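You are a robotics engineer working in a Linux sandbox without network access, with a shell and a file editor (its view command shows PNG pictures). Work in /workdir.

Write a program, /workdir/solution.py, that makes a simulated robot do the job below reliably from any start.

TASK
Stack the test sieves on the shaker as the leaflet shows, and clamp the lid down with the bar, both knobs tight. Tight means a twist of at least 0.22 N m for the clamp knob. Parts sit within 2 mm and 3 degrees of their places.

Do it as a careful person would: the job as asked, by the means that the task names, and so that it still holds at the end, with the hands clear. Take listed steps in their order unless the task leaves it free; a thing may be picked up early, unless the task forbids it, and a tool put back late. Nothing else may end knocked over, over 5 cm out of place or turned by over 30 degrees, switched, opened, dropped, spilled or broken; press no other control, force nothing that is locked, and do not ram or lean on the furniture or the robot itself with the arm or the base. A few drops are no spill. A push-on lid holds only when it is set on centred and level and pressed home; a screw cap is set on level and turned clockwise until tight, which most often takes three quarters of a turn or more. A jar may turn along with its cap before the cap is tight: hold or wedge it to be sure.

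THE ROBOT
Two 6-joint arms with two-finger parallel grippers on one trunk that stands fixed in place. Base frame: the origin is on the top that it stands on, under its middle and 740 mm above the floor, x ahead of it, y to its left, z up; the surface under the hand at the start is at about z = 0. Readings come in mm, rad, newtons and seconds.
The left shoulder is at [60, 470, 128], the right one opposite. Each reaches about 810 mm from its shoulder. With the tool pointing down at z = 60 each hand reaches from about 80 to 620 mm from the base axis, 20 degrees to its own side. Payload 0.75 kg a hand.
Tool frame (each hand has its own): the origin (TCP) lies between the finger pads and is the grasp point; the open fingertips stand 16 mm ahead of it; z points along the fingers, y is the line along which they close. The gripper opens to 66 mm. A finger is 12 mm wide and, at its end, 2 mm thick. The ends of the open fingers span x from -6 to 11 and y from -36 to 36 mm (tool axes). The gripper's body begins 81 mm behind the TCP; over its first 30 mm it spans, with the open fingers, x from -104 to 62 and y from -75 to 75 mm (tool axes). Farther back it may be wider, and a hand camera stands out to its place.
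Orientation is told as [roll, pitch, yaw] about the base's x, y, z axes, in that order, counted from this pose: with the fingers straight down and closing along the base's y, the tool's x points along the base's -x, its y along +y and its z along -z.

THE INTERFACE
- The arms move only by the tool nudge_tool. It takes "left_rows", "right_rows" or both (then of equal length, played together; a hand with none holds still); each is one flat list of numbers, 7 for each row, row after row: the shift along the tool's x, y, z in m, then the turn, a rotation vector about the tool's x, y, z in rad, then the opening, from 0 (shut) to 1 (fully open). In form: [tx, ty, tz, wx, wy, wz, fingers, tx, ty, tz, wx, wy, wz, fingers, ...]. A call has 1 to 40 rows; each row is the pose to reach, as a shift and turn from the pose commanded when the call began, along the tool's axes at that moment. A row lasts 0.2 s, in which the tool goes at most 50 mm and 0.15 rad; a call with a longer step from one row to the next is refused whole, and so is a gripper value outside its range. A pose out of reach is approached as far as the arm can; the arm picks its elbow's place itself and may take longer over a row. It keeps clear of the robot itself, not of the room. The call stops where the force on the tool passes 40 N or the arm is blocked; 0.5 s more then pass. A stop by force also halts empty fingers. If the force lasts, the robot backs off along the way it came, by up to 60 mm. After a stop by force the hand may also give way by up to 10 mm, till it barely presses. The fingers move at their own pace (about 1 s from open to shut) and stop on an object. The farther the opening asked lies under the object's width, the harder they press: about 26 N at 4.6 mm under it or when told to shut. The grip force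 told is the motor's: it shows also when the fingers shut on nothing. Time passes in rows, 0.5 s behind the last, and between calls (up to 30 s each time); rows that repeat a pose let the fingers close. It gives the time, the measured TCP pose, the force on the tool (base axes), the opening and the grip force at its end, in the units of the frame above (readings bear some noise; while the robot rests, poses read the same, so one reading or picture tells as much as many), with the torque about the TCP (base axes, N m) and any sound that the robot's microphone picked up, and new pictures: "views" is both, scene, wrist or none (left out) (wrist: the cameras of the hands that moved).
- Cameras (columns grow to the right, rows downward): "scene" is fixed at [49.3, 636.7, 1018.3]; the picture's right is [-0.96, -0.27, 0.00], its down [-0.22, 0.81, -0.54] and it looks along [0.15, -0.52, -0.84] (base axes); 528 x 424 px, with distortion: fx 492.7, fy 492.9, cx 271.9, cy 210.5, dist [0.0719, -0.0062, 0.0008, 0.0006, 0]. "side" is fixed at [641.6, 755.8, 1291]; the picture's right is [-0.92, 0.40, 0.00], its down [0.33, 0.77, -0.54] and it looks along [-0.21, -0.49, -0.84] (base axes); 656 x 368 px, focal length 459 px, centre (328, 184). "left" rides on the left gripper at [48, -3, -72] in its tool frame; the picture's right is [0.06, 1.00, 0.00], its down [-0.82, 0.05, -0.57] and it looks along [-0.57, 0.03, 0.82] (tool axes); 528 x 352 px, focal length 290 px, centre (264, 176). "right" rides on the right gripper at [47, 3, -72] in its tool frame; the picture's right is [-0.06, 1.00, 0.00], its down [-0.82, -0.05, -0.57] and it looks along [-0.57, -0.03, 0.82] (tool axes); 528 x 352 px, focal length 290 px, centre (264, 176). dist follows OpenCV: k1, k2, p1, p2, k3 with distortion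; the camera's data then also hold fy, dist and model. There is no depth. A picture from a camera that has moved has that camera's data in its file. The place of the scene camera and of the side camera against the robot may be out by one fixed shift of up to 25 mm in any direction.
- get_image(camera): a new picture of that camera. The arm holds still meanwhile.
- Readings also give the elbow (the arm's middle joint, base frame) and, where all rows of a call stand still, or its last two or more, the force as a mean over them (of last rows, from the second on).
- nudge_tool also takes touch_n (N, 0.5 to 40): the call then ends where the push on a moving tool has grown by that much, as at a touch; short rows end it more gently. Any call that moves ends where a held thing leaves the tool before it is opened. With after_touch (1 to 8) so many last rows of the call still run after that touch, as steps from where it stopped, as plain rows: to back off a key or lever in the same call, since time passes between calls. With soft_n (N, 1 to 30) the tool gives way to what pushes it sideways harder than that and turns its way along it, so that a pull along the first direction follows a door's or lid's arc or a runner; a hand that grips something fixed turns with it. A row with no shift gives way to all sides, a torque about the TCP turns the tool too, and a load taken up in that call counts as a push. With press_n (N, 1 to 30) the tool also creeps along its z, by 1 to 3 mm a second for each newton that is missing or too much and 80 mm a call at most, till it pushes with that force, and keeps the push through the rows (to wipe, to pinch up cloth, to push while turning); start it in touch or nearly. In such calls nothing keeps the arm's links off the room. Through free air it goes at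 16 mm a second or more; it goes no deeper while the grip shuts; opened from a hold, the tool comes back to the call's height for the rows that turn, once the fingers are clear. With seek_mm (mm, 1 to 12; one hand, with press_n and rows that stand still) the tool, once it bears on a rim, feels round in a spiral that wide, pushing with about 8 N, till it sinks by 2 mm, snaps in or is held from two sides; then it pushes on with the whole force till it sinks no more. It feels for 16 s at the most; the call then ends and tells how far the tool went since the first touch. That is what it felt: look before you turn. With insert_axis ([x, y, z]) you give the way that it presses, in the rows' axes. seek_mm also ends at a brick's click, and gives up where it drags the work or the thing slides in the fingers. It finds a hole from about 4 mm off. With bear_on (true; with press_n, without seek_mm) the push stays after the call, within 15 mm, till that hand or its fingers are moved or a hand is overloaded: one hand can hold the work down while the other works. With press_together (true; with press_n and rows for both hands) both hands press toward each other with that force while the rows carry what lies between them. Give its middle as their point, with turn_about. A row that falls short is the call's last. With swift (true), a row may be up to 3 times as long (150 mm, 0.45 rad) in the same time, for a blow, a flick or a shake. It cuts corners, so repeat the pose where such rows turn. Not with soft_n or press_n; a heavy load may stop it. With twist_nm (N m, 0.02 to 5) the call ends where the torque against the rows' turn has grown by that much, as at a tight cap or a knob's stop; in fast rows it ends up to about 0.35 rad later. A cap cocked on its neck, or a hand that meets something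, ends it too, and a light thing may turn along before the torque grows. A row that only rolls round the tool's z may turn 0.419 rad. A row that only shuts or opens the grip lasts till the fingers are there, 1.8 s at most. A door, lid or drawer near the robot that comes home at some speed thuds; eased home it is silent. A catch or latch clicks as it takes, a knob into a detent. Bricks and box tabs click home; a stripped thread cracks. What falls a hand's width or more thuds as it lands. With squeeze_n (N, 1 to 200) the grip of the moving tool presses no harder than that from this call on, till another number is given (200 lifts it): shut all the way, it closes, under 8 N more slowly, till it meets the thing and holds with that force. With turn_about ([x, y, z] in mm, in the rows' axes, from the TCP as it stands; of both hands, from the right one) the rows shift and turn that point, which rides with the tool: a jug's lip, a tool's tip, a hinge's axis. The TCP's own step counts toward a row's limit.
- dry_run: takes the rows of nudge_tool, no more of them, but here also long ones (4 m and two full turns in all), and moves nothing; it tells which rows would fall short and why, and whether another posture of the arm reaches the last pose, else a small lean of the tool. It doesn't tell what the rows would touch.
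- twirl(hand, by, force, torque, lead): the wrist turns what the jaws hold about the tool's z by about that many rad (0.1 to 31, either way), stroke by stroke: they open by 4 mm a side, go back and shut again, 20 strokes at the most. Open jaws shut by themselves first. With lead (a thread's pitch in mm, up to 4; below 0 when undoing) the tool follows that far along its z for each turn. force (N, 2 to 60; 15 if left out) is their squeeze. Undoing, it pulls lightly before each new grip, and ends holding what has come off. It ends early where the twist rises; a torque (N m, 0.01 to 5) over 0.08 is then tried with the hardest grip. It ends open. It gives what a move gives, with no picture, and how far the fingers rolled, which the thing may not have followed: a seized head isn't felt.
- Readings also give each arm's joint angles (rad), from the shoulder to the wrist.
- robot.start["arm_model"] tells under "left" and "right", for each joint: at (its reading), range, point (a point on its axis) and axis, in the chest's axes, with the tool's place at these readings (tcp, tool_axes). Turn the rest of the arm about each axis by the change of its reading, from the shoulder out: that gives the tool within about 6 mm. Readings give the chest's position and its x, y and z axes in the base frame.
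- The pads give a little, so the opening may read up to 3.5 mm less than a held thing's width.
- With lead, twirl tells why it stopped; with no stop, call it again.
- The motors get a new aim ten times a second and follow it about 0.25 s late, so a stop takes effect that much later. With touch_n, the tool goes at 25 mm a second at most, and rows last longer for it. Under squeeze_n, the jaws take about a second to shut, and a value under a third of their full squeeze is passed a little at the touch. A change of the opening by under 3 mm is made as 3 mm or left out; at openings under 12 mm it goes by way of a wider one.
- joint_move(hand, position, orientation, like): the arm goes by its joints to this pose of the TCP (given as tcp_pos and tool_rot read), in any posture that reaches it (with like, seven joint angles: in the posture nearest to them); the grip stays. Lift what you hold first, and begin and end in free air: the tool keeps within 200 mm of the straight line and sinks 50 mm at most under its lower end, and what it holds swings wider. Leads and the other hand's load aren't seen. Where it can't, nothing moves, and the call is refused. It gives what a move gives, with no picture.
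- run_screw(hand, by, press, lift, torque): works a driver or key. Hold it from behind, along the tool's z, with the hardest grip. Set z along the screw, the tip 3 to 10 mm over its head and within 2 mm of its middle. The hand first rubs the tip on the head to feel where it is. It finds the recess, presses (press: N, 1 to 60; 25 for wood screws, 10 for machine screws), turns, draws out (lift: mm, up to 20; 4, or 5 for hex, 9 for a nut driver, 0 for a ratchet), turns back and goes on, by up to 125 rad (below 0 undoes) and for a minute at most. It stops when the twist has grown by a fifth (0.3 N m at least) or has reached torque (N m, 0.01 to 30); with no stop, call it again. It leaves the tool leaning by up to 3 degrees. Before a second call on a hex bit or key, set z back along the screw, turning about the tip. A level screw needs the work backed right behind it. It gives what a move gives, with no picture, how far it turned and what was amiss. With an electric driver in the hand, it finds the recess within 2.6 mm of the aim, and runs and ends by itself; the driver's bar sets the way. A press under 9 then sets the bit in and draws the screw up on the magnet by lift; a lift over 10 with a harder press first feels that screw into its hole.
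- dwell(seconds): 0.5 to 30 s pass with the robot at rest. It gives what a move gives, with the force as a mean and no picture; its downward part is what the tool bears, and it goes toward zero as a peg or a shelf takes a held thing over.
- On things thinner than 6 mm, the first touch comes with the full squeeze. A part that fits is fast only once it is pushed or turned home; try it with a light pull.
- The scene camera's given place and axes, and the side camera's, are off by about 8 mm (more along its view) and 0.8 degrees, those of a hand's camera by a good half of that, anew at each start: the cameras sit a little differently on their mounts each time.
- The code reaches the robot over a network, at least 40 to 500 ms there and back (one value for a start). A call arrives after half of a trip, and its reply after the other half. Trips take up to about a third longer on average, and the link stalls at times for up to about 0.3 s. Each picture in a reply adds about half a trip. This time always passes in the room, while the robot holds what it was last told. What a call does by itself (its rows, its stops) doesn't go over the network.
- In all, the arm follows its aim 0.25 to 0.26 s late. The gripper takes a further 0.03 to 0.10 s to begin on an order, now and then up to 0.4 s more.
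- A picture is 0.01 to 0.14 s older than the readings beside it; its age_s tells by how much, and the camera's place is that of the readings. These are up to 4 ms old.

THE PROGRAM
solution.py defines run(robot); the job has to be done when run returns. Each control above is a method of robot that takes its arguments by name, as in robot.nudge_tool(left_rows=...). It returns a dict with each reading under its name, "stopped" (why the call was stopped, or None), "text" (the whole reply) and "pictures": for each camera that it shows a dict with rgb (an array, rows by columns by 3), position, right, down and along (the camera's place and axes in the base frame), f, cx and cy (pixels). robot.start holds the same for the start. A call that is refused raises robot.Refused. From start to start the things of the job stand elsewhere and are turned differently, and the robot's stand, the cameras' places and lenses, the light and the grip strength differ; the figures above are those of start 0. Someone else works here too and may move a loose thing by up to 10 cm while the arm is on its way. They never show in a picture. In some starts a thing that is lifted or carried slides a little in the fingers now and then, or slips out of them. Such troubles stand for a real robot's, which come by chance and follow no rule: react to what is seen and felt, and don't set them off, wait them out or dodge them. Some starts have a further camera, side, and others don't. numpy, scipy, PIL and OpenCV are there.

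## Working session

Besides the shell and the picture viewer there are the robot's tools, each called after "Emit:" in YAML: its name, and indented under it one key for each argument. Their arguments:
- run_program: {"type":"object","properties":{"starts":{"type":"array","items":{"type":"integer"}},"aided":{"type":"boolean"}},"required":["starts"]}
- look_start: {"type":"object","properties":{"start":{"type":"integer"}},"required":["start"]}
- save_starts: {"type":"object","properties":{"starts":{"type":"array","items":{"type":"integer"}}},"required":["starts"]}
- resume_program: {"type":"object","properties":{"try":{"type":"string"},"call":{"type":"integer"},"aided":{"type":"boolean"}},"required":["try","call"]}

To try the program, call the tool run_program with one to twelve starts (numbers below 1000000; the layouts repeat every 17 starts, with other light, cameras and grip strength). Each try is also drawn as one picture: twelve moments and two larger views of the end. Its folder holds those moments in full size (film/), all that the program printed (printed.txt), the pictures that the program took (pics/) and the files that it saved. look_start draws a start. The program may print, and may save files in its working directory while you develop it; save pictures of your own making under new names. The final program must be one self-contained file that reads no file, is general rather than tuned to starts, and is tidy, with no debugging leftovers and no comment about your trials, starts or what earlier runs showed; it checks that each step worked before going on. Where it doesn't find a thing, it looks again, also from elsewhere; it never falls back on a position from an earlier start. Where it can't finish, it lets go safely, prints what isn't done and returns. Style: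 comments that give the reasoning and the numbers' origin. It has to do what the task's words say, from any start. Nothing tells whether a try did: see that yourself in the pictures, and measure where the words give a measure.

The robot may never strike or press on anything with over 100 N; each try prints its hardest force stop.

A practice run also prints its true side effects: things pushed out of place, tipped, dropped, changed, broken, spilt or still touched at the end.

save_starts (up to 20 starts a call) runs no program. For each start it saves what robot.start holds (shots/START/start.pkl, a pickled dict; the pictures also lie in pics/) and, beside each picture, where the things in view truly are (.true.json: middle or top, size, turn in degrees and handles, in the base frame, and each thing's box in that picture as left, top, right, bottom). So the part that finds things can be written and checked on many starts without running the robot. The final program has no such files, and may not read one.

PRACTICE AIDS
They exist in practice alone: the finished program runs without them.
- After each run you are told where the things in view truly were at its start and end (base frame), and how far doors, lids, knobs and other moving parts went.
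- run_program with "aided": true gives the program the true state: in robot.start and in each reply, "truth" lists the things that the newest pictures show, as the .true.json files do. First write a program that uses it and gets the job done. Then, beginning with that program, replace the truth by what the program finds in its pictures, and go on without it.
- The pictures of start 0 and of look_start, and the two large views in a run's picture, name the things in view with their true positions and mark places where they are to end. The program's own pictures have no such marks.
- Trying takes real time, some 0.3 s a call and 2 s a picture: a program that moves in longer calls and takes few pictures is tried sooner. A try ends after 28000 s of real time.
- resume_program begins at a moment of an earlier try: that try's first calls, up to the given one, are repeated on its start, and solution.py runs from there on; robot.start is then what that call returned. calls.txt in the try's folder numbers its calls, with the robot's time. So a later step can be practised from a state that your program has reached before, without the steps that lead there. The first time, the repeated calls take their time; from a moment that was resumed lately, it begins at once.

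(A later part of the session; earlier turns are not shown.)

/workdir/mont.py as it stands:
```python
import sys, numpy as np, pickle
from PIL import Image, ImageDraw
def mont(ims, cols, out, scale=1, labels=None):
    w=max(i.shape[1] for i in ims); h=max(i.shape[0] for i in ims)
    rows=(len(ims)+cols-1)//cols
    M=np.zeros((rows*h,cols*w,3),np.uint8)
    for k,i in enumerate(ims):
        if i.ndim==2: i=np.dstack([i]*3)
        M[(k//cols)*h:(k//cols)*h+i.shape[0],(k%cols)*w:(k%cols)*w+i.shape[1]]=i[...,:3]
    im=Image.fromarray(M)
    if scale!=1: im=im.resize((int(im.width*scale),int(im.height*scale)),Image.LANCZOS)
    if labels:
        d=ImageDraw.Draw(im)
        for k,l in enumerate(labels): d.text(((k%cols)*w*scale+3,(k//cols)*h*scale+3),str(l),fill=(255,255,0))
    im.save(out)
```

```bash
cd /workdir; cat src/b_arm.py; sed -n 1,106p src/a_geom.py
```

```text
# ---------------------------------------------------------------- the arms

FULL_OPENING = 66.0
JOINTS = [0, 1, 3, 4, 5, 6]  # the third of the seven told angles is always 0
WAIST_LIMIT, ELBOW_LIMIT = 1.33, 2.58  # beyond these the controller holds the arm off the robot's body
HOME = np.array([0.0, -0.335, 1.585, 0.0, 1.9, 0.0])  # straight ahead of its shoulder, the TCP 326 mm up
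# Half of each joint's dead band, measured by stepping it to and fro (degrees).
DEAD_BAND = np.radians([0.14, 0.9, 0.35, 0.08, 0.12, 0.08])
DROOP = np.radians([0, -0.6, 0, 0, 0, 0])  # the shoulder hangs this far under its aim
ROW_MM, ROW_RAD = 30.0, 0.11  # top pace: leaves room under a row's limits for the dead-band jumps

# An arm's calibration: joint zeros (6), the hand camera's error (6), the base's pose in the
# shaker's frame (6), and the give of shoulder, elbow and wrist per metre of overhang (3).
ZERO, MOUNT, BASE, GIVE = slice(0, 6), slice(6, 12), slice(12, 18), slice(18, 21)
# Spread of each before any picture, after the robot's description.  The waist's zero is the
# same thing as a turn of the base, and the base's x, y and yaw are wholly open.
CALIBRATION_SPREAD = np.array([1e-4, 0.015, 0.015, 0.08, 0.03, 0.08, 4, 4, 4, 0.007, 0.007, 0.007,
                               300, 300, 1.5, 0.003, 0.003, 0.5, 0.01, 0.01, 0.01])


class Chain:
    """Nominal kinematics of one arm, sized from robot.start["arm_model"]."""

    def __init__(self, start, name):
        model = start["arm_model"][name]
        points, axes = np.array(model["point"]), np.array(model["axis"])
        self.sign = np.sign(axes[0, 2])  # the left arm's waist and roll joints count the other way
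        self.shoulder = points[1] + start["chest position"]
        self.upper = np.linalg.norm(points[3] - points[1])
        self.fore = np.linalg.norm(points[5] - points[3])
        self.hand = np.linalg.norm(model["tcp"] - points[5])
        reach = points[3] - points[1]
        waist = self.sign * model["at"][0]
        # The upper arm is cranked: at a reading of 0 it already leans forward by this much.
        self.crank = np.arctan2(reach[0] * np.cos(waist) + reach[1] * np.sin(waist), reach[2]) - model["at"][1]
        self.low, self.high = np.array(model["range"])[JOINTS].T
        self.high[[0, 2]] = WAIST_LIMIT, ELBOW_LIMIT

    def links(self, q):
        """Elbow, wrist and tool pose for joint angles (..., 6)."""
        s = self.sign
        R = turn(2, s * q[..., 0]) @ turn(1, q[..., 1] + self.crank)
        elbow = self.shoulder + self.upper * R[..., 2]
        R = R @ turn(1, q[..., 2] - self.crank)
        wrist = elbow + self.fore * R[..., 2]
        R = R @ turn(2, s * q[..., 3]) @ turn(1, q[..., 4])
        return elbow, wrist, Pose(wrist + self.hand * R[..., 2], R @ turn(2, s * q[..., 5]))

    def forward(self, q):
        return self.links(q)[2]

    def inverse(self, pose):
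        """Elbow-up joint angles for a pose or an array of them; NaN where it is too far."""
        s = self.sign
        w = pose.p - self.hand * pose.R[..., 2] - self.shoulder
        waist, out = np.arctan2(w[..., 1], w[..., 0]), np.hypot(w[..., 0], w[..., 1])
        cos = (out ** 2 + w[..., 2] ** 2 - self.upper ** 2 - self.fore ** 2) / (2 * self.upper * self.fore)
        bend = np.arccos(np.where(np.abs(cos) < 1, cos, np.nan))
        lean = np.arctan2(out, w[..., 2]) - np.arctan2(self.fore * np.sin(bend), self.upper + self.fore * np.cos(bend))
        m = np.swapaxes(turn(2, waist) @ turn(1, lean + bend), -1, -2) @ pose.R
        return np.stack([s * waist, lean - self.crank, bend + self.crank, s * np.arctan2(m[..., 1, 2], m[..., 0, 2]),
                         np.arccos(np.clip(m[..., 2, 2], -1, 1)), s * np.arctan2(m[..., 2, 1], -m[..., 2, 0])], -1)

    def jacobian(self, q):
        return self.forward(q + 1e-5 * np.eye(6)).minus(self.forward(q)).T / 1e-5

    def slack(self, q):
        """How far (rad) the nearest joint is from its end, a straight elbow counting as one."""
        ends = np.minimum(q - self.low, self.high - q).min(-1)
        return np.nan_to_num(np.minimum(ends, (q[..., 2] - self.crank) / 3), nan=-1.0)


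class Arm:
    """One arm: where it truly is, given its calibration, and how to get it somewhere exactly.

    Joint angles q are always the motors'; poses are true ones, in the shaker's frame.
    """

    def __init__(self, robot, name):
        self.robot, self.name = robot, name
        self.chain = Chain(robot.start, name)
        self.calibration = np.zeros(21)
        self.sightings = []  # pictures of the shaker that the calibration rests on
        self.bench_colour = BENCH_GREEN  # as this hand's camera shows it
        self.read(robot.start)
        self.mount = self.told_pose(robot.start).inverse() @ told_camera(robot.start["pictures"][name])
        self.opening = FULL_OPENING
        self.aim = self.q.copy()  # the joint angles that stand commanded
        self.droop = DROOP.copy()  # aim minus reading, friction apart
        self.band = DEAD_BAND.copy()
        self.shunned = []  # postures that it lately failed to get to, or to work from
        self.held, self.hold = None, None  # the Part in the fingers, and its pose in the tool's frame

    # -- where it is

    def told_pose(self, reply):
        return Pose(reply[self.name + "_tcp_pos"], hand_axes(*reply[self.name + "_tool_rot"][::-1]))

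    def read(self, reply):
        """Take the joint angles from a reply; the told TCP pose has noise of its own and halves theirs."""
        q = np.array(reply[self.name + "_joint angles"])[JOINTS]
        weight = np.array([5.0] * 3 + [1300.0] * 3)  # 0.2 mm and 0.75 mrad of noise
        system = np.vstack([self.chain.jacobian(q) * weight[:, None], 1400 * np.eye(6)])
        gap = self.told_pose(reply).minus(self.chain.forward(q)) * weight
        self.q = q + np.linalg.lstsq(system, np.r_[gap, np.zeros(6)], rcond=None)[0]
        self.width = reply[self.name + "_width"]
        self.reply = reply

    def joint_error(self, q, calibration):
        """True minus read joint angles."""
        pitch = np.cumsum(q[..., [1, 2, 4]], -1) + [self.chain.crank, 0, 0]
        overhang = np.cumsum((np.sin(pitch) * [0.3, 0.3, 0.12])[..., ::-1], -1)[..., ::-1]
        error = np.zeros(q.shape) + calibration[ZERO]
        error[..., [1, 2, 4]] += calibration[GIVE] * overhang
        return error

    def base(self, calibration=None):
        return Pose().moved((self.calibration if calibration is None else calibration)[BASE])

    def pose_at(self, q, calibration=None):
        calibration = self.calibration if calibration is None else calibration
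        return self.base(calibration) @ self.chain.forward(q + self.joint_error(q, calibration))

    def camera_in_hand(self, calibration=None):
        return self.mount.moved((self.calibration if calibration is None else calibration)[MOUNT])

    def angles_for(self, pose):
        true = self.chain.inverse(self.base().inverse() @ pose)
        return true - self.joint_error(true - self.calibration[ZERO], self.calibration)

    @property
    def pose(self):
        return self.pose_at(self.q)

    @property
    def shoulder(self):
        return self.base()(self.chain.shoulder[None])[0]

    # -- moving

    def send(self, aims, **options):
        """Command the joint aims one after the other.  Returns why they were cut short, or None."""
        aims = np.vstack([self.aim, aims])
        poses = self.chain.forward(aims)
        steps = poses[1:].minus(poses[:-1])
        # A row may go 50 mm and 0.15 rad: split what is longer.
        pieces = 1 + np.maximum(np.linalg.norm(steps[:, :3], axis=1) / 42, np.linalg.norm(steps[:, 3:], axis=1) / 0.135)
        aims = np.vstack([np.linspace(a, b, int(n) + 1)[1:] for a, b, n in zip(aims, aims[1:], pieces)])
        while len(aims):
            poses = self.chain.forward(self.aim).inverse() @ self.chain.forward(aims)
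            turns = Rotation.from_matrix(poses.R)
            # A call's turns must stay under half a circle, or they would run the other way round.
            count = min(40, int(np.argmax(np.r_[turns.magnitude() > 2.8, True])))
            rows = np.c_[poses.p / 1000, turns.as_rotvec(), np.full(len(aims), self.opening / FULL_OPENING)]
            try:
                reply = self.robot.nudge_tool(**{self.name + "_rows": rows[:count].ravel().tolist()}, **options)
            except self.robot.Refused as refusal:
                return "refused: %s" % refusal
            self.read(reply)
            self.aim, aims = aims[count - 1], aims[count:]
            trouble = reply["stopped"] or next((reply[key] for key in reply if "out of reach" in key), None)
            if trouble:  # after a stop, the controller aims at about where the arm is
                self.aim, self.droop = self.q.copy(), DROOP.copy()
            if self.held and not self.opening and ("left the tool" in str(trouble) or not self.grips(self.held)):
                part, self.held = self.held, None
                part.lose(self.pose @ self.hold, askew=True)
                raise Setback("the %s slipped out of the fingers" % part.name)
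            if trouble:
                return trouble
        return None

    def grips(self, part):
        """Whether the shut fingers stand as far apart as the part is thick, give or take what the pads yield."""
        return max(0.7, part.thickness - 6) < self.width < part.thickness + 4

    def follow(self, path, rest=2, learn=True, **options):
        """Run through the joint angles of path, each joint aimed one dead band ahead of its motion.

        With learn, the way is through free air, so that what is missed at its end is droop or friction.
        """
        aims, last, way = [], self.q, np.zeros(6)
        for q in path:
            way = np.clip(way + (q - last) / np.radians(0.2), -1, 1)
            aims.append(q + self.droop + way * self.band)
            last = q
        # Left aimed ahead, a joint would creep on for seconds; aimed at the middle of its band, it stands.
        trouble = self.send(np.array(aims + [aims[-1]] * rest + [last + self.droop]), **options)
        if learn and not trouble:
            miss = np.clip(last - self.q, -0.02, 0.02)
            self.droop = np.clip(self.droop + 0.4 * miss, DROOP - 0.04, DROOP + 0.04)
            self.band = np.clip(self.band + 0.15 * miss * way * (np.abs(way) == 1), 0.5 * DEAD_BAND, 1.6 * DEAD_BAND)
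        return trouble

    def eased(self, angles_along, pace):
        """Joint angles, one set a row, along a curve over 0..1: gentle at both ends, at most pace mm a row."""
        poses = self.chain.forward(angles_along(np.linspace(0, 1, 13)))
        steps = poses[1:].minus(poses[:-1])
        rows = 12 * max(np.linalg.norm(steps[:, :3], axis=1).max() / pace,
                        np.linalg.norm(steps[:, 3:], axis=1).max() / ROW_RAD)
        speed = np.ones(int(np.ceil(rows)) + 2)
        speed[0] = speed[-1] = 0.35
        speed[1] = speed[-2] = 0.7
        return angles_along(np.cumsum(speed) / speed.sum())

    def swing(self, q, pace=ROW_MM):
        """Go to the joint angles q, all joints in step."""
        first = self.q
        return self.follow(self.eased(lambda t: first + t[:, None] * (q - first), pace))

    def slide(self, pose, pace=10.0, **options):
        """Go to the pose in a straight line."""
        first = self.pose
        twist = pose.minus(first)

        def along(t):
            q = self.angles_for(Pose(first.p + t[:, None] * twist[:3], from_rotvec(t[:, None] * twist[3:]) @ first.R))
            # A stretched arm may start just outside what the model reaches: go by the joints there.
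            return np.where(np.isnan(q), self.q + t[:, None] * (self.angles_for(pose) - self.q), q)

        if self.chain.slack(self.angles_for(pose)) <= 0:
            return "out of reach"
        return self.follow(self.eased(along, pace), **options)

    def settle(self, pose, within=0.5, tries=6, pace=10.0):
        """Slide to the pose and correct until it is met.  True if it is.

        Height gets three times the tolerance: it is the coarsest axis, and contact ends a descent anyway.
        """
        for _ in range(tries):
            if self.slide(pose, pace):
                return False
            miss = self.pose.minus(pose)
            if max(np.hypot(*miss[:2]), abs(miss[2]) / 3, 50 * np.linalg.norm(miss[3:])) < within:
                return True
        return False

    def grip(self, opening, **options):
        """Set the fingers' opening (mm); a row that does only that lasts until they are there."""
        self.opening = opening
        return self.send(np.array([self.aim] * 3), **options)

    def look(self):
        return View(self, self.robot.get_image(camera=self.name)["pictures"][self.name])


def told_camera(picture):
    axes = np.array([picture["right"], picture["down"], picture["along"]]).T
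    return Pose(picture["position"], Rotation.from_matrix(axes).as_matrix())

from functools import cached_property, partial
from itertools import islice

import cv2
import numpy as np
from scipy.optimize import least_squares
from scipy.sparse.csgraph import dijkstra
from scipy.spatial.transform import Rotation

# ---------------------------------------------------------------- poses

UP = np.array([0.0, 0.0, 1.0])
FINGERS_DOWN = np.diag([-1.0, 1.0, -1.0])  # the tool's axes at roll = pitch = yaw = 0


class Failure(Exception):
    """A step did not work; the text says which."""


class Setback(Failure):
    """A failure after which it is worth beginning the step anew."""


def turn(axis, angle):
    """Rotation matrices about x (0), y (1) or z (2), for one angle or an array of them."""
    angle = np.asarray(angle, float)
    i, j = (axis + 1) % 3, (axis + 2) % 3
    m = np.zeros(angle.shape + (3, 3))
    m[..., axis, axis] = 1.0
    m[..., i, i] = m[..., j, j] = np.cos(angle)
    m[..., j, i] = np.sin(angle)
    m[..., i, j] = -np.sin(angle)
    return m


def from_rotvec(w):
    return Rotation.from_rotvec(w).as_matrix()


def to_rotvec(m):
    return Rotation.from_matrix(m).as_rotvec()


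def unit(v):
    return v / (np.linalg.norm(v, axis=-1, keepdims=True) + 1e-12)


def bell(offsets, width):
    """A bell curve over the level part of offsets (n, 3), 1 at its top."""
    return np.exp(-0.5 * (offsets[:, :2] ** 2).sum(1) / width ** 2)


class Pose:
    """A place p (mm) and axes R (columns), or an array of such."""

    def __init__(self, p=(0, 0, 0), R=np.eye(3)):
        p, R = np.asarray(p, float), np.asarray(R, float)
        shape = np.broadcast_shapes(p.shape[:-1], R.shape[:-2])
        self.p, self.R = np.broadcast_to(p, shape + (3,)), np.broadcast_to(R, shape + (3, 3))

    def __matmul__(self, other):
        return Pose(self.p + np.einsum("...ij,...j->...i", self.R, other.p), self.R @ other.R)

    def __getitem__(self, index):
        return Pose(self.p[index], self.R[index])

    def __call__(self, points):
        """Points (n, 3) of this frame, in the outer one."""
        return self.p[..., None, :] + points @ np.swapaxes(self.R, -1, -2)

    def inverse(self):
        back = np.swapaxes(self.R, -1, -2)
        return Pose(-np.einsum("...ij,...j->...i", back, self.p), back)

    def shifted(self, by):
        return Pose(self.p + by, self.R)

    def moved(self, twist):
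        """Shifted by twist[:3] and turned in place by twist[3:], both in outer axes."""
        return Pose(self.p + twist[:3], from_rotvec(twist[3:]) @ self.R)

    def minus(self, other):
        """The twist that takes other to this pose."""
        return np.concatenate([self.p - other.p, to_rotvec(self.R @ np.swapaxes(other.R, -1, -2))], -1)

    def lean(self):
        """Degrees between its z and the vertical."""
        return np.degrees(np.arccos(min(1.0, abs(self.R[2, 2]))))

    def yaw(self):
        return np.arctan2(self.R[1, 0], self.R[0, 0])


def joined(arrays):
    """One array of poses from several."""
    return Pose(np.vstack([poses.p for poses in arrays]), np.vstack([poses.R for poses in arrays]))


def yawed(angle):
    return Pose(R=turn(2, angle))


def hand_axes(yaw, pitch=0.0, roll=0.0):
    """Axes of a hand that points down; a negative pitch swings the fingers the way its camera looks."""
    return turn(2, yaw) @ turn(1, pitch) @ turn(0, roll) @ FINGERS_DOWN
```

```bash
cd /workdir; cat dev/lib.py | head -80; cat dev/harness.py; tail -45 runs/032_start48/calls.txt | cut -c1-220; ls runs/032_start48/pics | tail -30
```

```text
import sys,glob,pickle,time,json,os; sys.path.insert(0,'/workdir')
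from mont import mont
for _f in sorted(glob.glob('/workdir/src/*.py')): exec(compile(open(_f).read(),_f,'exec'))
np.set_printoptions(precision=2,suppress=True,linewidth=220)
def say(*a): pass
def note(*a,**k): pass
def tw(t): return np.r_[t[:3], np.degrees(t[3:])]
def load(run):
    f=sorted(glob.glob(f'/workdir/runs/{run}*/log.pkl'))[0] if not os.path.exists(f'/workdir/runs/{run}/log.pkl') else f'/workdir/runs/{run}/log.pkl'
    L,N=pickle.load(open(f,'rb'))
    for n,k,o in L:
        for c,p in (o.get('pictures') or {}).items(): p['rgb']=cv2.imdecode(p['rgb'],cv2.IMREAD_UNCHANGED)
    return L,N
class Rb:
    def __init__(s,start): s.start=start
NAMES=['pan','purple','yellow','blue','red','green','orange','lid','bar','knob','knob']
def dataset(run):
    """cell with final calibrations, all views, truth in shaker frame (approx)"""
    L,N=load(run); c=Cell(Rb(L[0][2])); views=[]; truth={}
    for a in c.arms:
        a.calibration=[k['c'] for t,i,k in N if t=='cal' and k['name']==a.name][-1]; a.sightings=[0]*5
    for i,(n,k,o) in enumerate(L):
        if 'left_tcp_pos' in o:
            for a in c.arms: a.read(o)
        for a in c.arms:
            if i and a.name in o.get('pictures',{}):
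                v=View(a,o['pictures'][a.name]); v.rgb=o['pictures'][a.name]['rgb']; v.i=i; v.survey=any(t=='survey' and j==i for t,j,_ in N); views.append(v)
        T=o.get('truth') or []
        if len(T)>=len(truth.get('all',[])): truth['all']=T
        for t in T:
            if t['name'] in('leaflet','bar rest'): truth[t['name']]=t
    mid=-(c.arms[0].base().inverse().p+c.arms[1].base().inverse().p)/2
    truth['shift']=mid*[1,1,0]
    return c,views,truth
RUNS=sorted([os.path.basename(p) for p in glob.glob('/workdir/runs/01[12]_*')],key=lambda s:int(s.split('start')[1]))
VERBOSE=False
import zlib, io
class _U(pickle.Unpickler):
    def persistent_load(s, p): return None if p in ('robot','none') else globals()[p]
def restore(path): return _U(io.BytesIO(zlib.decompress(open(path,'rb').read()))).load()
def part_named(n):
    return Pan(n) if n=='pan' else Lid(n) if n=='lid' else Bar(n) if n=='bar' else Knob(n) if n=='knob' else Sieve(n.split()[0],*SIEVE_PAINTS[n.split()[0]])
def overlay(L,i,k,S=1.25,draw=True):
    pic=L[i][2]['pictures'][k['arm']]; im=cv2.resize(pic['rgb'],None,fx=S,fy=S,interpolation=cv2.INTER_CUBIC)
    if draw and k.get('pose'):
        P=Pose(*k['pose']); C=Pose(*k['cam']); e=part_named(k['part']).edges(P.inverse()(C.p[None])[0],np.linalg.norm(P.p-C.p)<174)
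        l=(P(e.points)-C.p)@C.R; uv=(l[:,:2]/l[:,2:]*pic['f']+[pic['cx'],pic['cy']])*S-0.5
        for u,d in zip(uv,l[:,2]):
            if d>5 and np.abs(u).max()<3000: cv2.circle(im,(int(u[0]*16),int(u[1]*16)),16,(255,0,0),-1,cv2.LINE_AA,4)
    cv2.putText(im,str(i),(5,20),0,0.7,(255,255,0),2)
    return im
def grid_save(ims,cols=2,path='tmp/a.png'):
    from PIL import Image
    ims=list(ims)
    while len(ims)%cols: ims.append(ims[0]*0)
    Image.fromarray(np.vstack([np.hstack(ims[i:i+cols]) for i in range(0,len(ims),cols)])).save(path)
def replay(run):
    """cell from the run's first checkpoint, and a function giving the View of call i"""
    L,N=load(run); d=sorted(glob.glob(f'/workdir/runs/{run}*'))[0]
    c=restore(sorted(glob.glob(d+'/ckpt_*.z'),key=lambda s:int(s.split('_')[-1][:-2]))[0])
    def view(i):
        name=list(L[i][2]['pictures'])[0]; a=c.arms[name=='right']; j=i
        while 'left_tcp_pos' not in L[j][2]: j-=1
        a.read(L[j][2]); v=View(a,L[i][2]['pictures'][name]); v.rgb=L[i][2]['pictures'][name]['rgb']; v.truth=L[i][2].get('truth'); v.i=i; return v
    return c,L,N,view
def draw(v,pts,box=None,S=2,gamma=0.75):
    x0,y0,w,h=box or (0,0,528,352)
    im=cv2.resize(np.uint8(255*(v.rgb[y0:y0+h,x0:x0+w]/255.)**gamma),None,fx=S,fy=S,interpolation=cv2.INTER_CUBIC)
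    for u in v.pixels(pts):
        if abs(u).max()<2000: cv2.circle(im,tuple(int(x) for x in ((u-[x0,y0]+.5)*S-.5)*16),14,(255,0,0),-1,16,4)
    cv2.putText(im,str(v.i),(5,20),0,0.7,(255,255,0),2)
    return im
Arm.shunned=[]
class CloseView(View):
    def __init__(s,r):
        s.rgb=cv2.imdecode(r['png'],cv2.IMREAD_UNCHANGED); s.image=cv2.GaussianBlur(s.rgb.astype('f'),(0,0),0.7); s.f=r['f']; s.centre=r['centre']
        s.free=np.unpackbits(r['free']).reshape(352,528); s.overheads={}; s.i=r['i']; s.cam=Pose(*r['cam']); s.arm=type('A',(),dict(bench_colour=r['bench']))
    camera=property(lambda s:s.cam)
def closeups(kind=None,part=None):
    for f in sorted(glob.glob('/workdir/tmp/close/*.pkl')):

# ---- development harness
import pickle, time, traceback
np.set_printoptions(precision=2, suppress=True, linewidth=220)
NOTES = []; JOB = []
SPY = None
def say(*a):
    a = [round(float(x), 2) if isinstance(x, (float, np.floating)) else x for x in a]
    print('[%d]' % (len(SPY.log) - 1 if SPY else 0), *a, file=open('say.txt', 'a'))
def note(tag, **k):
    NOTES.append((tag, len(SPY.log) - 1 if SPY else 0, k))
def tw(t): return np.r_[t[:3], np.degrees(t[3:])]
class Spy:
    def __init__(s, robot):
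        global SPY
        s.robot = robot; s.start = robot.start; s.Refused = robot.Refused; s.log = [('start', {}, robot.start)]; SPY = s
    def __getattr__(s, name):
        def call(**k):
            o = getattr(s.robot, name)(**k)
            s.log.append((name, k, o))
            odd = [(a, b) for a, b in o.items() if 'reach' in a or 'sound' in a]
            if o.get('stopped') or odd: say('   !!', name, o.get('stopped'), odd)
            return o
        return call
    def save(s):
        L = []
        for n, k, o in s.log:
            o = dict(o)
            if o.get('pictures'):
                o['pictures'] = {c: dict(p, rgb=cv2.imencode('.png', np.asarray(p['rgb']))[1]) for c, p in o['pictures'].items()}
            L.append((n, k, o))
        pickle.dump((L, NOTES), open('log.pkl', 'wb'))
_run = run
def run(robot):
    spy = Spy(robot); t = time.process_time()
    try:
        _run(spy)
    except Exception:
        say(traceback.format_exc()); print(traceback.format_exc().splitlines()[-1])
        if JOB: checkpoint(JOB[0], 'failure')
    finally:
        say('cpu', time.process_time() - t, 'time', spy.log[-1][2].get('time_s')); spy.save()
import zlib, io, os
class _P(pickle.Pickler):
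    def persistent_id(s, o):
        if isinstance(o, Spy): return 'robot'
        if o is UNKNOWN_BENCH: return 'UNKNOWN_BENCH'
        if isinstance(o, type) and globals().get(o.__name__) is o and o.__module__ == Pose.__module__: return o.__name__
        if isinstance(o, (Tones, Overhead)) or isinstance(o, np.ndarray) and o.shape == (352, 528, 3): return 'none'
class _U(pickle.Unpickler):
    def persistent_load(s, p): return SPY if p == 'robot' else None if p == 'none' else globals()[p]
def checkpoint(job, tag=''):
    b = io.BytesIO(); _P(b).dump(job); n = len(SPY.log) - 1
    open('ckpt_%d.z' % n, 'wb').write(zlib.compress(b.getvalue(), 1)); say('checkpoint', tag, n)
def restore(path):
    return _U(io.BytesIO(zlib.decompress(open(path, 'rb').read()))).load()
445 1213.2 s nudge_tool
446 1213.5 s get_image
447 1216.4 s nudge_tool
448 1218.4 s nudge_tool
449 1220.3 s nudge_tool
450 1223.1 s nudge_tool
451 1223.5 s get_image
452 1227.4 s nudge_tool
453 1232.5 s nudge_tool
454 1235.0 s nudge_tool
455 1235.3 s get_image
456 1237.6 s nudge_tool
457 1239.7 s nudge_tool
458 1241.8 s nudge_tool
459 1243.8 s nudge_tool
460 1245.9 s nudge_tool
461 1248.0 s nudge_tool
462 1250.8 s nudge_tool
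463 1253.6 s nudge_tool
464 1256.0 s nudge_tool
465 1256.3 s get_image
466 1259.5 s nudge_tool
467 1261.6 s nudge_tool
468 1263.6 s nudge_tool
469 1265.7 s nudge_tool
470 1267.8 s nudge_tool
471 1269.8 s nudge_tool
472 1272.7 s nudge_tool
473 1275.6 s nudge_tool
474 1278.0 s nudge_tool
475 1278.3 s get_image
476 1281.3 s nudge_tool
477 1285.6 s nudge_tool
478 1289.3 s nudge_tool
479 1291.5 s nudge_tool
480 1293.5 s nudge_tool
481 1295.6 s nudge_tool
482 1297.8 s nudge_tool
483 1299.8 s nudge_tool
484 1301.9 s nudge_tool
485 1304.7 s nudge_tool
486 1306.4 s nudge_tool
487 1309.8 s nudge_tool
488 1310.2 s get_image
489 1312.1 s nudge_tool
361_right.json
361_right.png
365_right.json
365_right.png
371_right.json
371_right.png
382_right.json
382_right.png
386_left.json
386_left.png
391_left.json
391_left.png
397_left.json
397_left.png
400_left.json
400_left.png
497_left.json
497_left.png
501_left.json
501_left.png
506_left.json
506_left.png
510_left.json
510_left.png
520_left.json
520_left.png
531_left.json
531_left.png
544_left.json
544_left.png
```

```bash
cd /workdir; cat src/g_cell.py; grep -h "pulled\|hold SLID\|SETBACK\|!!" runs/032_*/say.txt | cut -c1-200
```

```text
# ---------------------------------------------------------------- getting about and finding things

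SHAKER_SOLIDS = [Prism((0, 0), PLATE_Z, half=BODY_HALF), Prism((0, 0), RING_TOP, RING_OUTER),
                 Prism((0, 0), 8.0, half=(14, 138))]  # the last: the tabs that it is screwed down by
POSTS = [Prism((0, y), STUD_TOP, POST_RADIUS) for y in (-POST_Y, POST_Y)]
UNKNOWN_BENCH = layer(Tent.top + 3)  # before the survey, the tallest thing, the leaflet, may be anywhere


def combinations(*values):
    return [grid.ravel() for grid in np.meshgrid(*values)]


def poses_facing(arm, target, distances, rolls=(0,)):
    """Hand poses from all round whose camera sees the target just over the fingertips."""
    yaw, pitch, roll, distance = combinations(np.radians(np.arange(-180, 180, 15)), np.radians(np.arange(-40, 36, 15)),
                                              np.radians(rolls), distances)
    camera = arm.camera_in_hand()
    R = hand_axes(yaw, pitch, roll)
    return Pose(target - np.einsum("nij,nj->ni", R, camera.p + distance[:, None] * (camera.R @ unit(np.array([0, -0.2, 1])))), R)


def at_ease(arm, q):
    """Joint angles that leave room for corrections and keep the wrist away from its singular, straight posture."""
    return (arm.chain.slack(q) > 0.06) & (np.abs(np.nan_to_num(q[..., 3])) < 1.3) & (np.nan_to_num(q[..., 4]) > 0.35)


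class Cell:
    """The two arms, and what is known about the bench."""

    def __init__(self, robot):
        self.robot = robot
        self.arms = [Arm(robot, "left"), Arm(robot, "right")]
        self.dishes = [Pan("pan")] + [Sieve(name, *paint) for name, paint in SIEVE_PAINTS.items()]
        self.lid, self.bar, self.knobs = Lid("lid"), Bar("bar"), [Knob("knob"), Knob("knob")]
        self.parts = self.dishes + [self.lid, self.bar] + self.knobs
        self.map, self.furniture = BenchMap(), [UNKNOWN_BENCH]

    @property
    def stack_top(self):
        return max([part.pose.p[2] + part.height for part in self.dishes + [self.lid] if part.placed], default=0.0)

    def other(self, arm):
        return self.arms[arm is self.arms[0]]

    def solids(self, arm, but=()):
        """Everything that this arm has to keep clear of while the other one is parked."""
        mast, hand = arm.base().p, self.other(arm).pose_at(HOME).p
        solids = [Prism(mast, 1e3, 20), Prism(mast, 70, 48), Prism(hand, 1e3, 110, low=hand[2] - 20)]
        for each in self.arms:
            solids += [Prism(each.shoulder, 22, 105), Prism(each.shoulder, 160, 65)]
        return solids + SHAKER_SOLIDS + POSTS + self.furniture + [
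            solid for part in self.parts if part.pose and part not in but for solid in part.solids()]

    def travel(self, arm, q, pace=ROW_MM):
        """Take the arm to these joint angles round whatever is in the way."""
        load = None
        if arm.held:
            load = arm.held.balls()
            load[:, :3] = arm.hold(load[:, :3])
        # Parts get moved about by others, so all of the bench counts as covered with them.
        solids = [solid for solid in self.solids(arm) if solid.top > Dish.height + 3] + [layer(Dish.height)]
        way = next(filter(None, (find_route(arm, q, solids, load, margin) for margin in (18, 14, 10, 6))), None)
        trouble = "there is no free way" if way is None else next(filter(None, (arm.swing(each, pace) for each in way)), None)
        if trouble:
            arm.shunned.append(q)
            raise Setback("the %s arm was held up: %s" % (arm.name, trouble))

    def look_from(self, arm, q):
        """A picture from these joint angles or, if the arm is held up, from wherever it has got to."""
        try:
            self.travel(arm, q)
        except Setback as setback:
            print(setback)
            say('SETBACK', setback)  #DBG
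        return arm.look()

    def park(self, arm):
        if np.abs(arm.q - HOME)[:5].max() > 0.1:
            self.travel(arm, np.r_[HOME[:5], np.clip(arm.q[5], -1.5, 1.5)])

    def take_turn(self, arm):
        """Only one arm is out over the bench at a time."""
        self.park(self.other(arm))

    # -- the shaker, and with it the arms' calibration

    def first_sight(self, arm):
        """Look across the middle of the bench, from one place after another, until the shaker shows."""
        side = arm.chain.sign
        arm.calibration[BASE][:2] = (-330, 0)  # for now, the middle of what both arms reach
        for x, y, yaw, pitch in ((230, -170, 1.0, -0.17), (330, -220, 1.57, -0.1), (180, -260, 0.7, -0.1),
                                 (200, -100, 0.6, -0.2), (420, -200, 2.1, -0.1), (200, -60, 1.2, -0.3)):
            view = self.look_from(arm, arm.chain.inverse(Pose([x, y * side, 325], hand_axes(yaw * side, pitch))))
            fit = find_shaker(view, 320, np.radians(np.arange(-90, 90, 10)))
            if fit:
                arm.sightings.append(Sighting(view, fit))
                level = Pose(fit.pose.p * [1, 1, 0], turn(2, fit.pose.yaw()))
                arm.calibration[BASE] = (level.inverse() @ arm.base()).minus(Pose())
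                recalibrate(arm)
                return
        raise Failure("the %s hand's camera doesn't find the shaker" % arm.name)

    def calibrate(self, arm, count):
        """Sight the shaker count more times, each from the posture most unlike those before."""
        poses = poses_facing(arm, 90 * UP, (190, 240, 290, 340), (-20, 0, 20))
        tried = [sighting.view.q for sighting in arm.sightings]
        wanted = len(tried) + count
        for _ in range(2 * count + 2):
            q = arm.angles_for(poses)
            q = q[at_ease(arm, q)]
            q = q[arm_clearance(arm, q, self.solids(arm) + [layer(Dish.height)], arm.width) > (20 if UNKNOWN_BENCH in self.furniture else 40)]
            if len(arm.sightings) >= wanted or not len(q):
                break
            # The wrist's last joint has the widest range and says least about the rest.
            tried.append(q[np.linalg.norm((q[:, None] - tried) * [2, 2, 1.5, 1, 1.5, 0.5], axis=-1).min(1).argmax()])
            view = self.look_from(arm, tried[-1])
            fit = find_shaker(view, 80, (0, -0.1, 0.1))
            say(arm.name, len(q), tried[-1], fit and tw(fit.pose.minus(Pose())))  #DBG
            if fit:
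                arm.sightings.append(Sighting(view, fit))
                recalibrate(arm)
        if len(arm.sightings) < wanted - 1:
            raise Failure("too few sightings of the shaker to calibrate the %s arm" % arm.name)
        recalibrate(arm, 3)
        say(arm.name, 'cal', np.degrees(arm.calibration[ZERO]), arm.calibration[6:9], np.degrees(arm.calibration[9:12]), arm.calibration[12:15], np.degrees(arm.calibration[15:]))  #DBG
        note('cal', name=arm.name, c=arm.calibration.copy())  #DBG

    # -- the parts on the bench

    def work_area(self):
        """Spots on the bench, 25 mm apart, that lie ahead of the robot and in reach of an arm."""
        spots = flat_grid((0, 0), 800, 25, 0).reshape(-1, 3)
        x, y, _ = self.arms[0].base().inverse()(spots).T
        out = np.min([np.linalg.norm((spots - arm.shoulder)[:, :2], axis=1) for arm in self.arms], 0)
        return spots[(out > 150) & (out < 660) & (x > 20) & (x < 620) & (np.abs(y) < 660)]

    def sweep(self, arm, spots, weights):
        """Yield pictures from above, each from the posture that shows most of the spots' weight, and lower that."""
        waist, out, roll, pitch = combinations(np.arange(-0.5, 1.3, 0.2), (190, 290, 390, 470),
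                                               np.radians(np.arange(-135, 181, 45)), np.radians([0, 17, 34]))
        way = arm.chain.sign * waist
        place = arm.chain.shoulder * [1, 1, 0] + np.c_[out * np.cos(way), out * np.sin(way), np.full(len(out), 330)]
        self.take_turn(arm)
        q = arm.chain.inverse(Pose(place, hand_axes(way + roll, pitch)))
        q = q[at_ease(arm, q)]
        q = q[arm_clearance(arm, q, self.solids(arm), FULL_OPENING) > 20]
        view, shows = arm.sightings[0].view, []
        # A spot counts only with a sieve's breadth of free picture round it, and seen from above.
        roomy = cv2.erode(view.free, disc(45))
        for camera in arm.pose_at(q) @ arm.camera_in_hand():
            uv = np.clip(np.rint(view.pixels(spots, camera)).astype(int), 0, np.array(roomy.shape[::-1]) - 1)
            shows.append((roomy[uv[:, 1], uv[:, 0]] > 0) & (unit(camera.p - spots)[:, 2] > 0.75)
                         & ~behind_column(camera.p, spots, (0, 0), 90, max(self.stack_top, 60))
                         & ~behind_column(camera.p, spots, arm.shoulder[:2], 100, 400))
        shows = np.array(shows)
        while True:
            # Of postures that show about as much, take the nearest.
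            best = (shows @ weights * (1 - 0.02 * np.abs(q - arm.q).max(1))).argmax()
            self.take_turn(arm)
            if arm.opening < FULL_OPENING:
                arm.grip(FULL_OPENING)
            weights[shows[best]] *= 0.1
            yield self.look_from(arm, q[best])

    def notice(self, view, wanted=None):
        """Bring what is known of the loose parts up to date with a picture.  Returns those that it shows."""
        shown = []
        for part in self.parts:
            if part.placed or part is view.arm.held:
                continue
            if part.pose:
                fit = part.fit_lying(view, part.pose)
                if part.proven(view, fit):
                    # A glimpse of an edge, or a poor fit in passing, says less than what is known already.
                    if fit.in_view > 0.5 and (part is wanted or fit.share > part.proof[0]):
                        part.pose = fit.pose
                    shown.append(part)
                    continue
                if view.mean_at(view.tones.bare, part.pose(part.footprint())) > 0.75:
                    say('   gone', part.name)  #DBG
                    part.lose(part.pose)
                elif fit.in_view < 0.6:
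                    continue
            others = [solid for solid in self.solids(view.arm, but=[part])
                      if not isinstance(solid, Patches) and solid is not UNKNOWN_BENCH]
            # A fallen part may lie on the shaker, on the stack or against another part, but not inside them.
            fits = [fit for fit in part.fits_in(view, (PLATE_Z, self.stack_top)) if part.proven(view, fit, new=True)
                    and gaps(fit.pose(np.array([[0, 0, 12]])), others) > (0 if part.askew else part.radius - 12)]
            if fits:
                part.pose = max(fits, key=lambda fit: fit.share).pose
                say('   found', part.name, part.pose.p, part.pose.lean())  #DBG
                shown.append(part)
        self.map.add(view)
        self.map.explain([solid for part in shown for solid in part.solids()], 40)
        return shown

    def survey(self):
        """Calibrate both arms on the shaker, and find the parts and whatever else stands on the bench."""
        for arm in self.arms:
            arm.swing(HOME)
        for arm in self.arms:
            self.take_turn(arm)
            self.first_sight(arm)
            self.calibrate(arm, 5)
            spots = self.work_area()
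            own_side = arm.base().inverse()(spots)[:, 1] * arm.chain.sign < 60
            views = list(islice(self.sweep(arm, spots, own_side.astype(float)), 6))
            # Seen from up there, most of any picture is bare bench.
            arm.bench_colour = np.median([np.median(view.image[view.free > 0], 0) for view in views], 0)
            for view in views:
                self.notice(view)
        for part in self.parts:
            if not part.pose:
                self.search(part)
        self.map.explain(SHAKER_SOLIDS, 50)
        # Next to the robot there are only its own feet and the bench's edge.
        self.map.explained |= self.arms[0].base().inverse()(self.map.grid)[..., 0] < 180
        self.furniture = self.map.furniture()
        # Now that the tall things are known, the hands can come down to where they will work.
        for arm in self.arms[::-1]:
            self.take_turn(arm)
            self.calibrate(arm, 4)

    def search(self, part):
        """Look for a part, first round where it last was, then all over the bench with both arms in turn.

        If that fails, a fair likeness will do: the hand looks at it closely before it grasps.
        """
        spots = self.work_area()
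        for strictness in (1.0, 0.8):
            weights = np.ones(len(spots))
            if part.last_seen:
                weights += 300 * bell(spots - part.last_seen.p, 90)
            middle = weights @ spots / weights.sum()
            for arm in 2 * sorted(self.arms, key=lambda arm: np.linalg.norm(arm.shoulder - middle)):
                for view in islice(self.sweep(arm, spots, weights), 4):
                    part.strictness = strictness
                    self.notice(view)
                    part.strictness = 1.0
                    if part.pose:
                        return
        raise Failure("the %s is nowhere to be seen" % part.name)
[338]    pulled [0. 0. 0.] [0.29 0.29 0.27] rise 0.36
[399]    !! nudge_tool stopped in row 6 (left hand): the torque grew by the amount asked; the commanded pose is now the measured one []
[456]    pulled [0. 0. 0.] [-0.05 -1.05 -0.3 ] rise 0.26
[520]    !! nudge_tool stopped in row 13 (right hand): the torque grew by the amount asked; the commanded pose is now the measured one []
[566]    !! nudge_tool stopped in row 2 (left hand): the torque grew by the amount asked; the commanded pose is now the measured one []
[588]    !! nudge_tool stopped in row 2 (right hand): the torque grew by the amount asked; the commanded pose is now the measured one []
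[261] SETBACK the orange sieve is not where it was
[383]    pulled [0. 0. 0.] [ 0.23 -0.35  0.65] rise 0.5
[445]    !! nudge_tool stopped in row 6 (left hand): the torque grew by the amount asked; the commanded pose is now the measured one []
[493]    pulled [0. 0. 0.] [-0.06 -0.34  1.3 ] rise 0.28
[578]    !! nudge_tool stopped in row 20 (left hand): the torque grew by the amount asked; the commanded pose is now the measured one []
[614]    !! nudge_tool stopped in row 2 (left hand): the torque grew by the amount asked; the commanded pose is now the measured one []
[648]    !! nudge_tool stopped in row 2 (left hand): the torque grew by the amount asked; the commanded pose is now the measured one []
[252] SETBACK the orange sieve is not where it was
[356]    pulled [0. 0. 0.] [0.48 0.2  0.54] rise 0.12
[418]    !! nudge_tool stopped in row 9 (left hand): the torque grew by the amount asked; the commanded pose is now the measured one []
[464]    pulled [0. 0. 0.] [0.06 0.71 1.69] rise 8.43
[465]   hold SLID [42. 69.] w 33.8 [-0.8   0.02  0.96  0.09 -5.86 -0.36] share 0.93
[474]    pulled [0. 0. 0.] [-0.37  0.4   2.4 ] rise 14.48
[475]   hold SLID [44. 68.] w 33.8 [-0.1  -0.01  0.23 -0.02 -5.76  0.07] share 0.94
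[489]    !! nudge_tool None [('left hand out of reach, approached as far as the arm can', 'row 1 (row 1: the arm is stretched; short by 22.0 mm and 0.035 rad)')]
[160] SETBACK the blue sieve is not where it was
[331]    pulled [0. 0. 0.] [-0.02 -0.29  0.24] rise -0.07
[414]    !! nudge_tool stopped in row 18 (left hand): the torque grew by the amount asked; the commanded pose is now the measured one []
[484]    pulled [0. 0. 0.] [-0.    0.51 -0.15] rise -0.03
[546]    !! nudge_tool stopped in row 7 (right hand): the torque grew by the amount asked; the commanded pose is now the measured one []
[581]    !! nudge_tool stopped in row 2 (left hand): the torque grew by the amount asked; the commanded pose is now the measured one []
[621]    !! nudge_tool stopped in row 3 (right hand): the torque grew by the amount asked; the commanded pose is now the measured one []
[398]    pulled [0. 0. 0.] [0.34 0.3  0.22] rise 0.22
[459]    !! nudge_tool stopped in row 7 (left hand): the torque grew by the amount asked; the commanded pose is now the measured one []
[517]    pulled [0. 0. 0.] [ 0.42 -0.31  1.17] rise 0.09
[606]    !! nudge_tool stopped in row 7 (left hand): the torque grew by the amount asked; the commanded pose is now the measured one []
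[669]    !! nudge_tool stopped in row 2 (left hand): the torque grew by the amount asked; the commanded pose is now the measured one []
[689]    !! nudge_tool stopped in row 3 (left hand): the torque grew by the amount asked; the commanded pose is now the measured one []
[100]   hold SLID [45. 59.] w 2.9 [-0.36  0.17  0.26 -0.05  3.97 -0.19] share 0.82
[406]    pulled [0. 0. 0.] [-0.08 -0.19  0.26] rise 0.44
[468]    !! nudge_tool stopped in row 7 (left hand): the torque grew by the amount asked; the commanded pose is now the measured one []
[526]    pulled [0. 0. 0.] [ 0.79 -1.04  1.42] rise 0.14
[590]    !! nudge_tool stopped in row 10 (left hand): the torque grew by the amount asked; the commanded pose is now the measured one []
[620]    !! nudge_tool stopped in row 2 (left hand): the torque grew by the amount asked; the commanded pose is now the measured one []
[640]    !! nudge_tool stopped in row 3 (left hand): the torque grew by the amount asked; the commanded pose is now the measured one []
```

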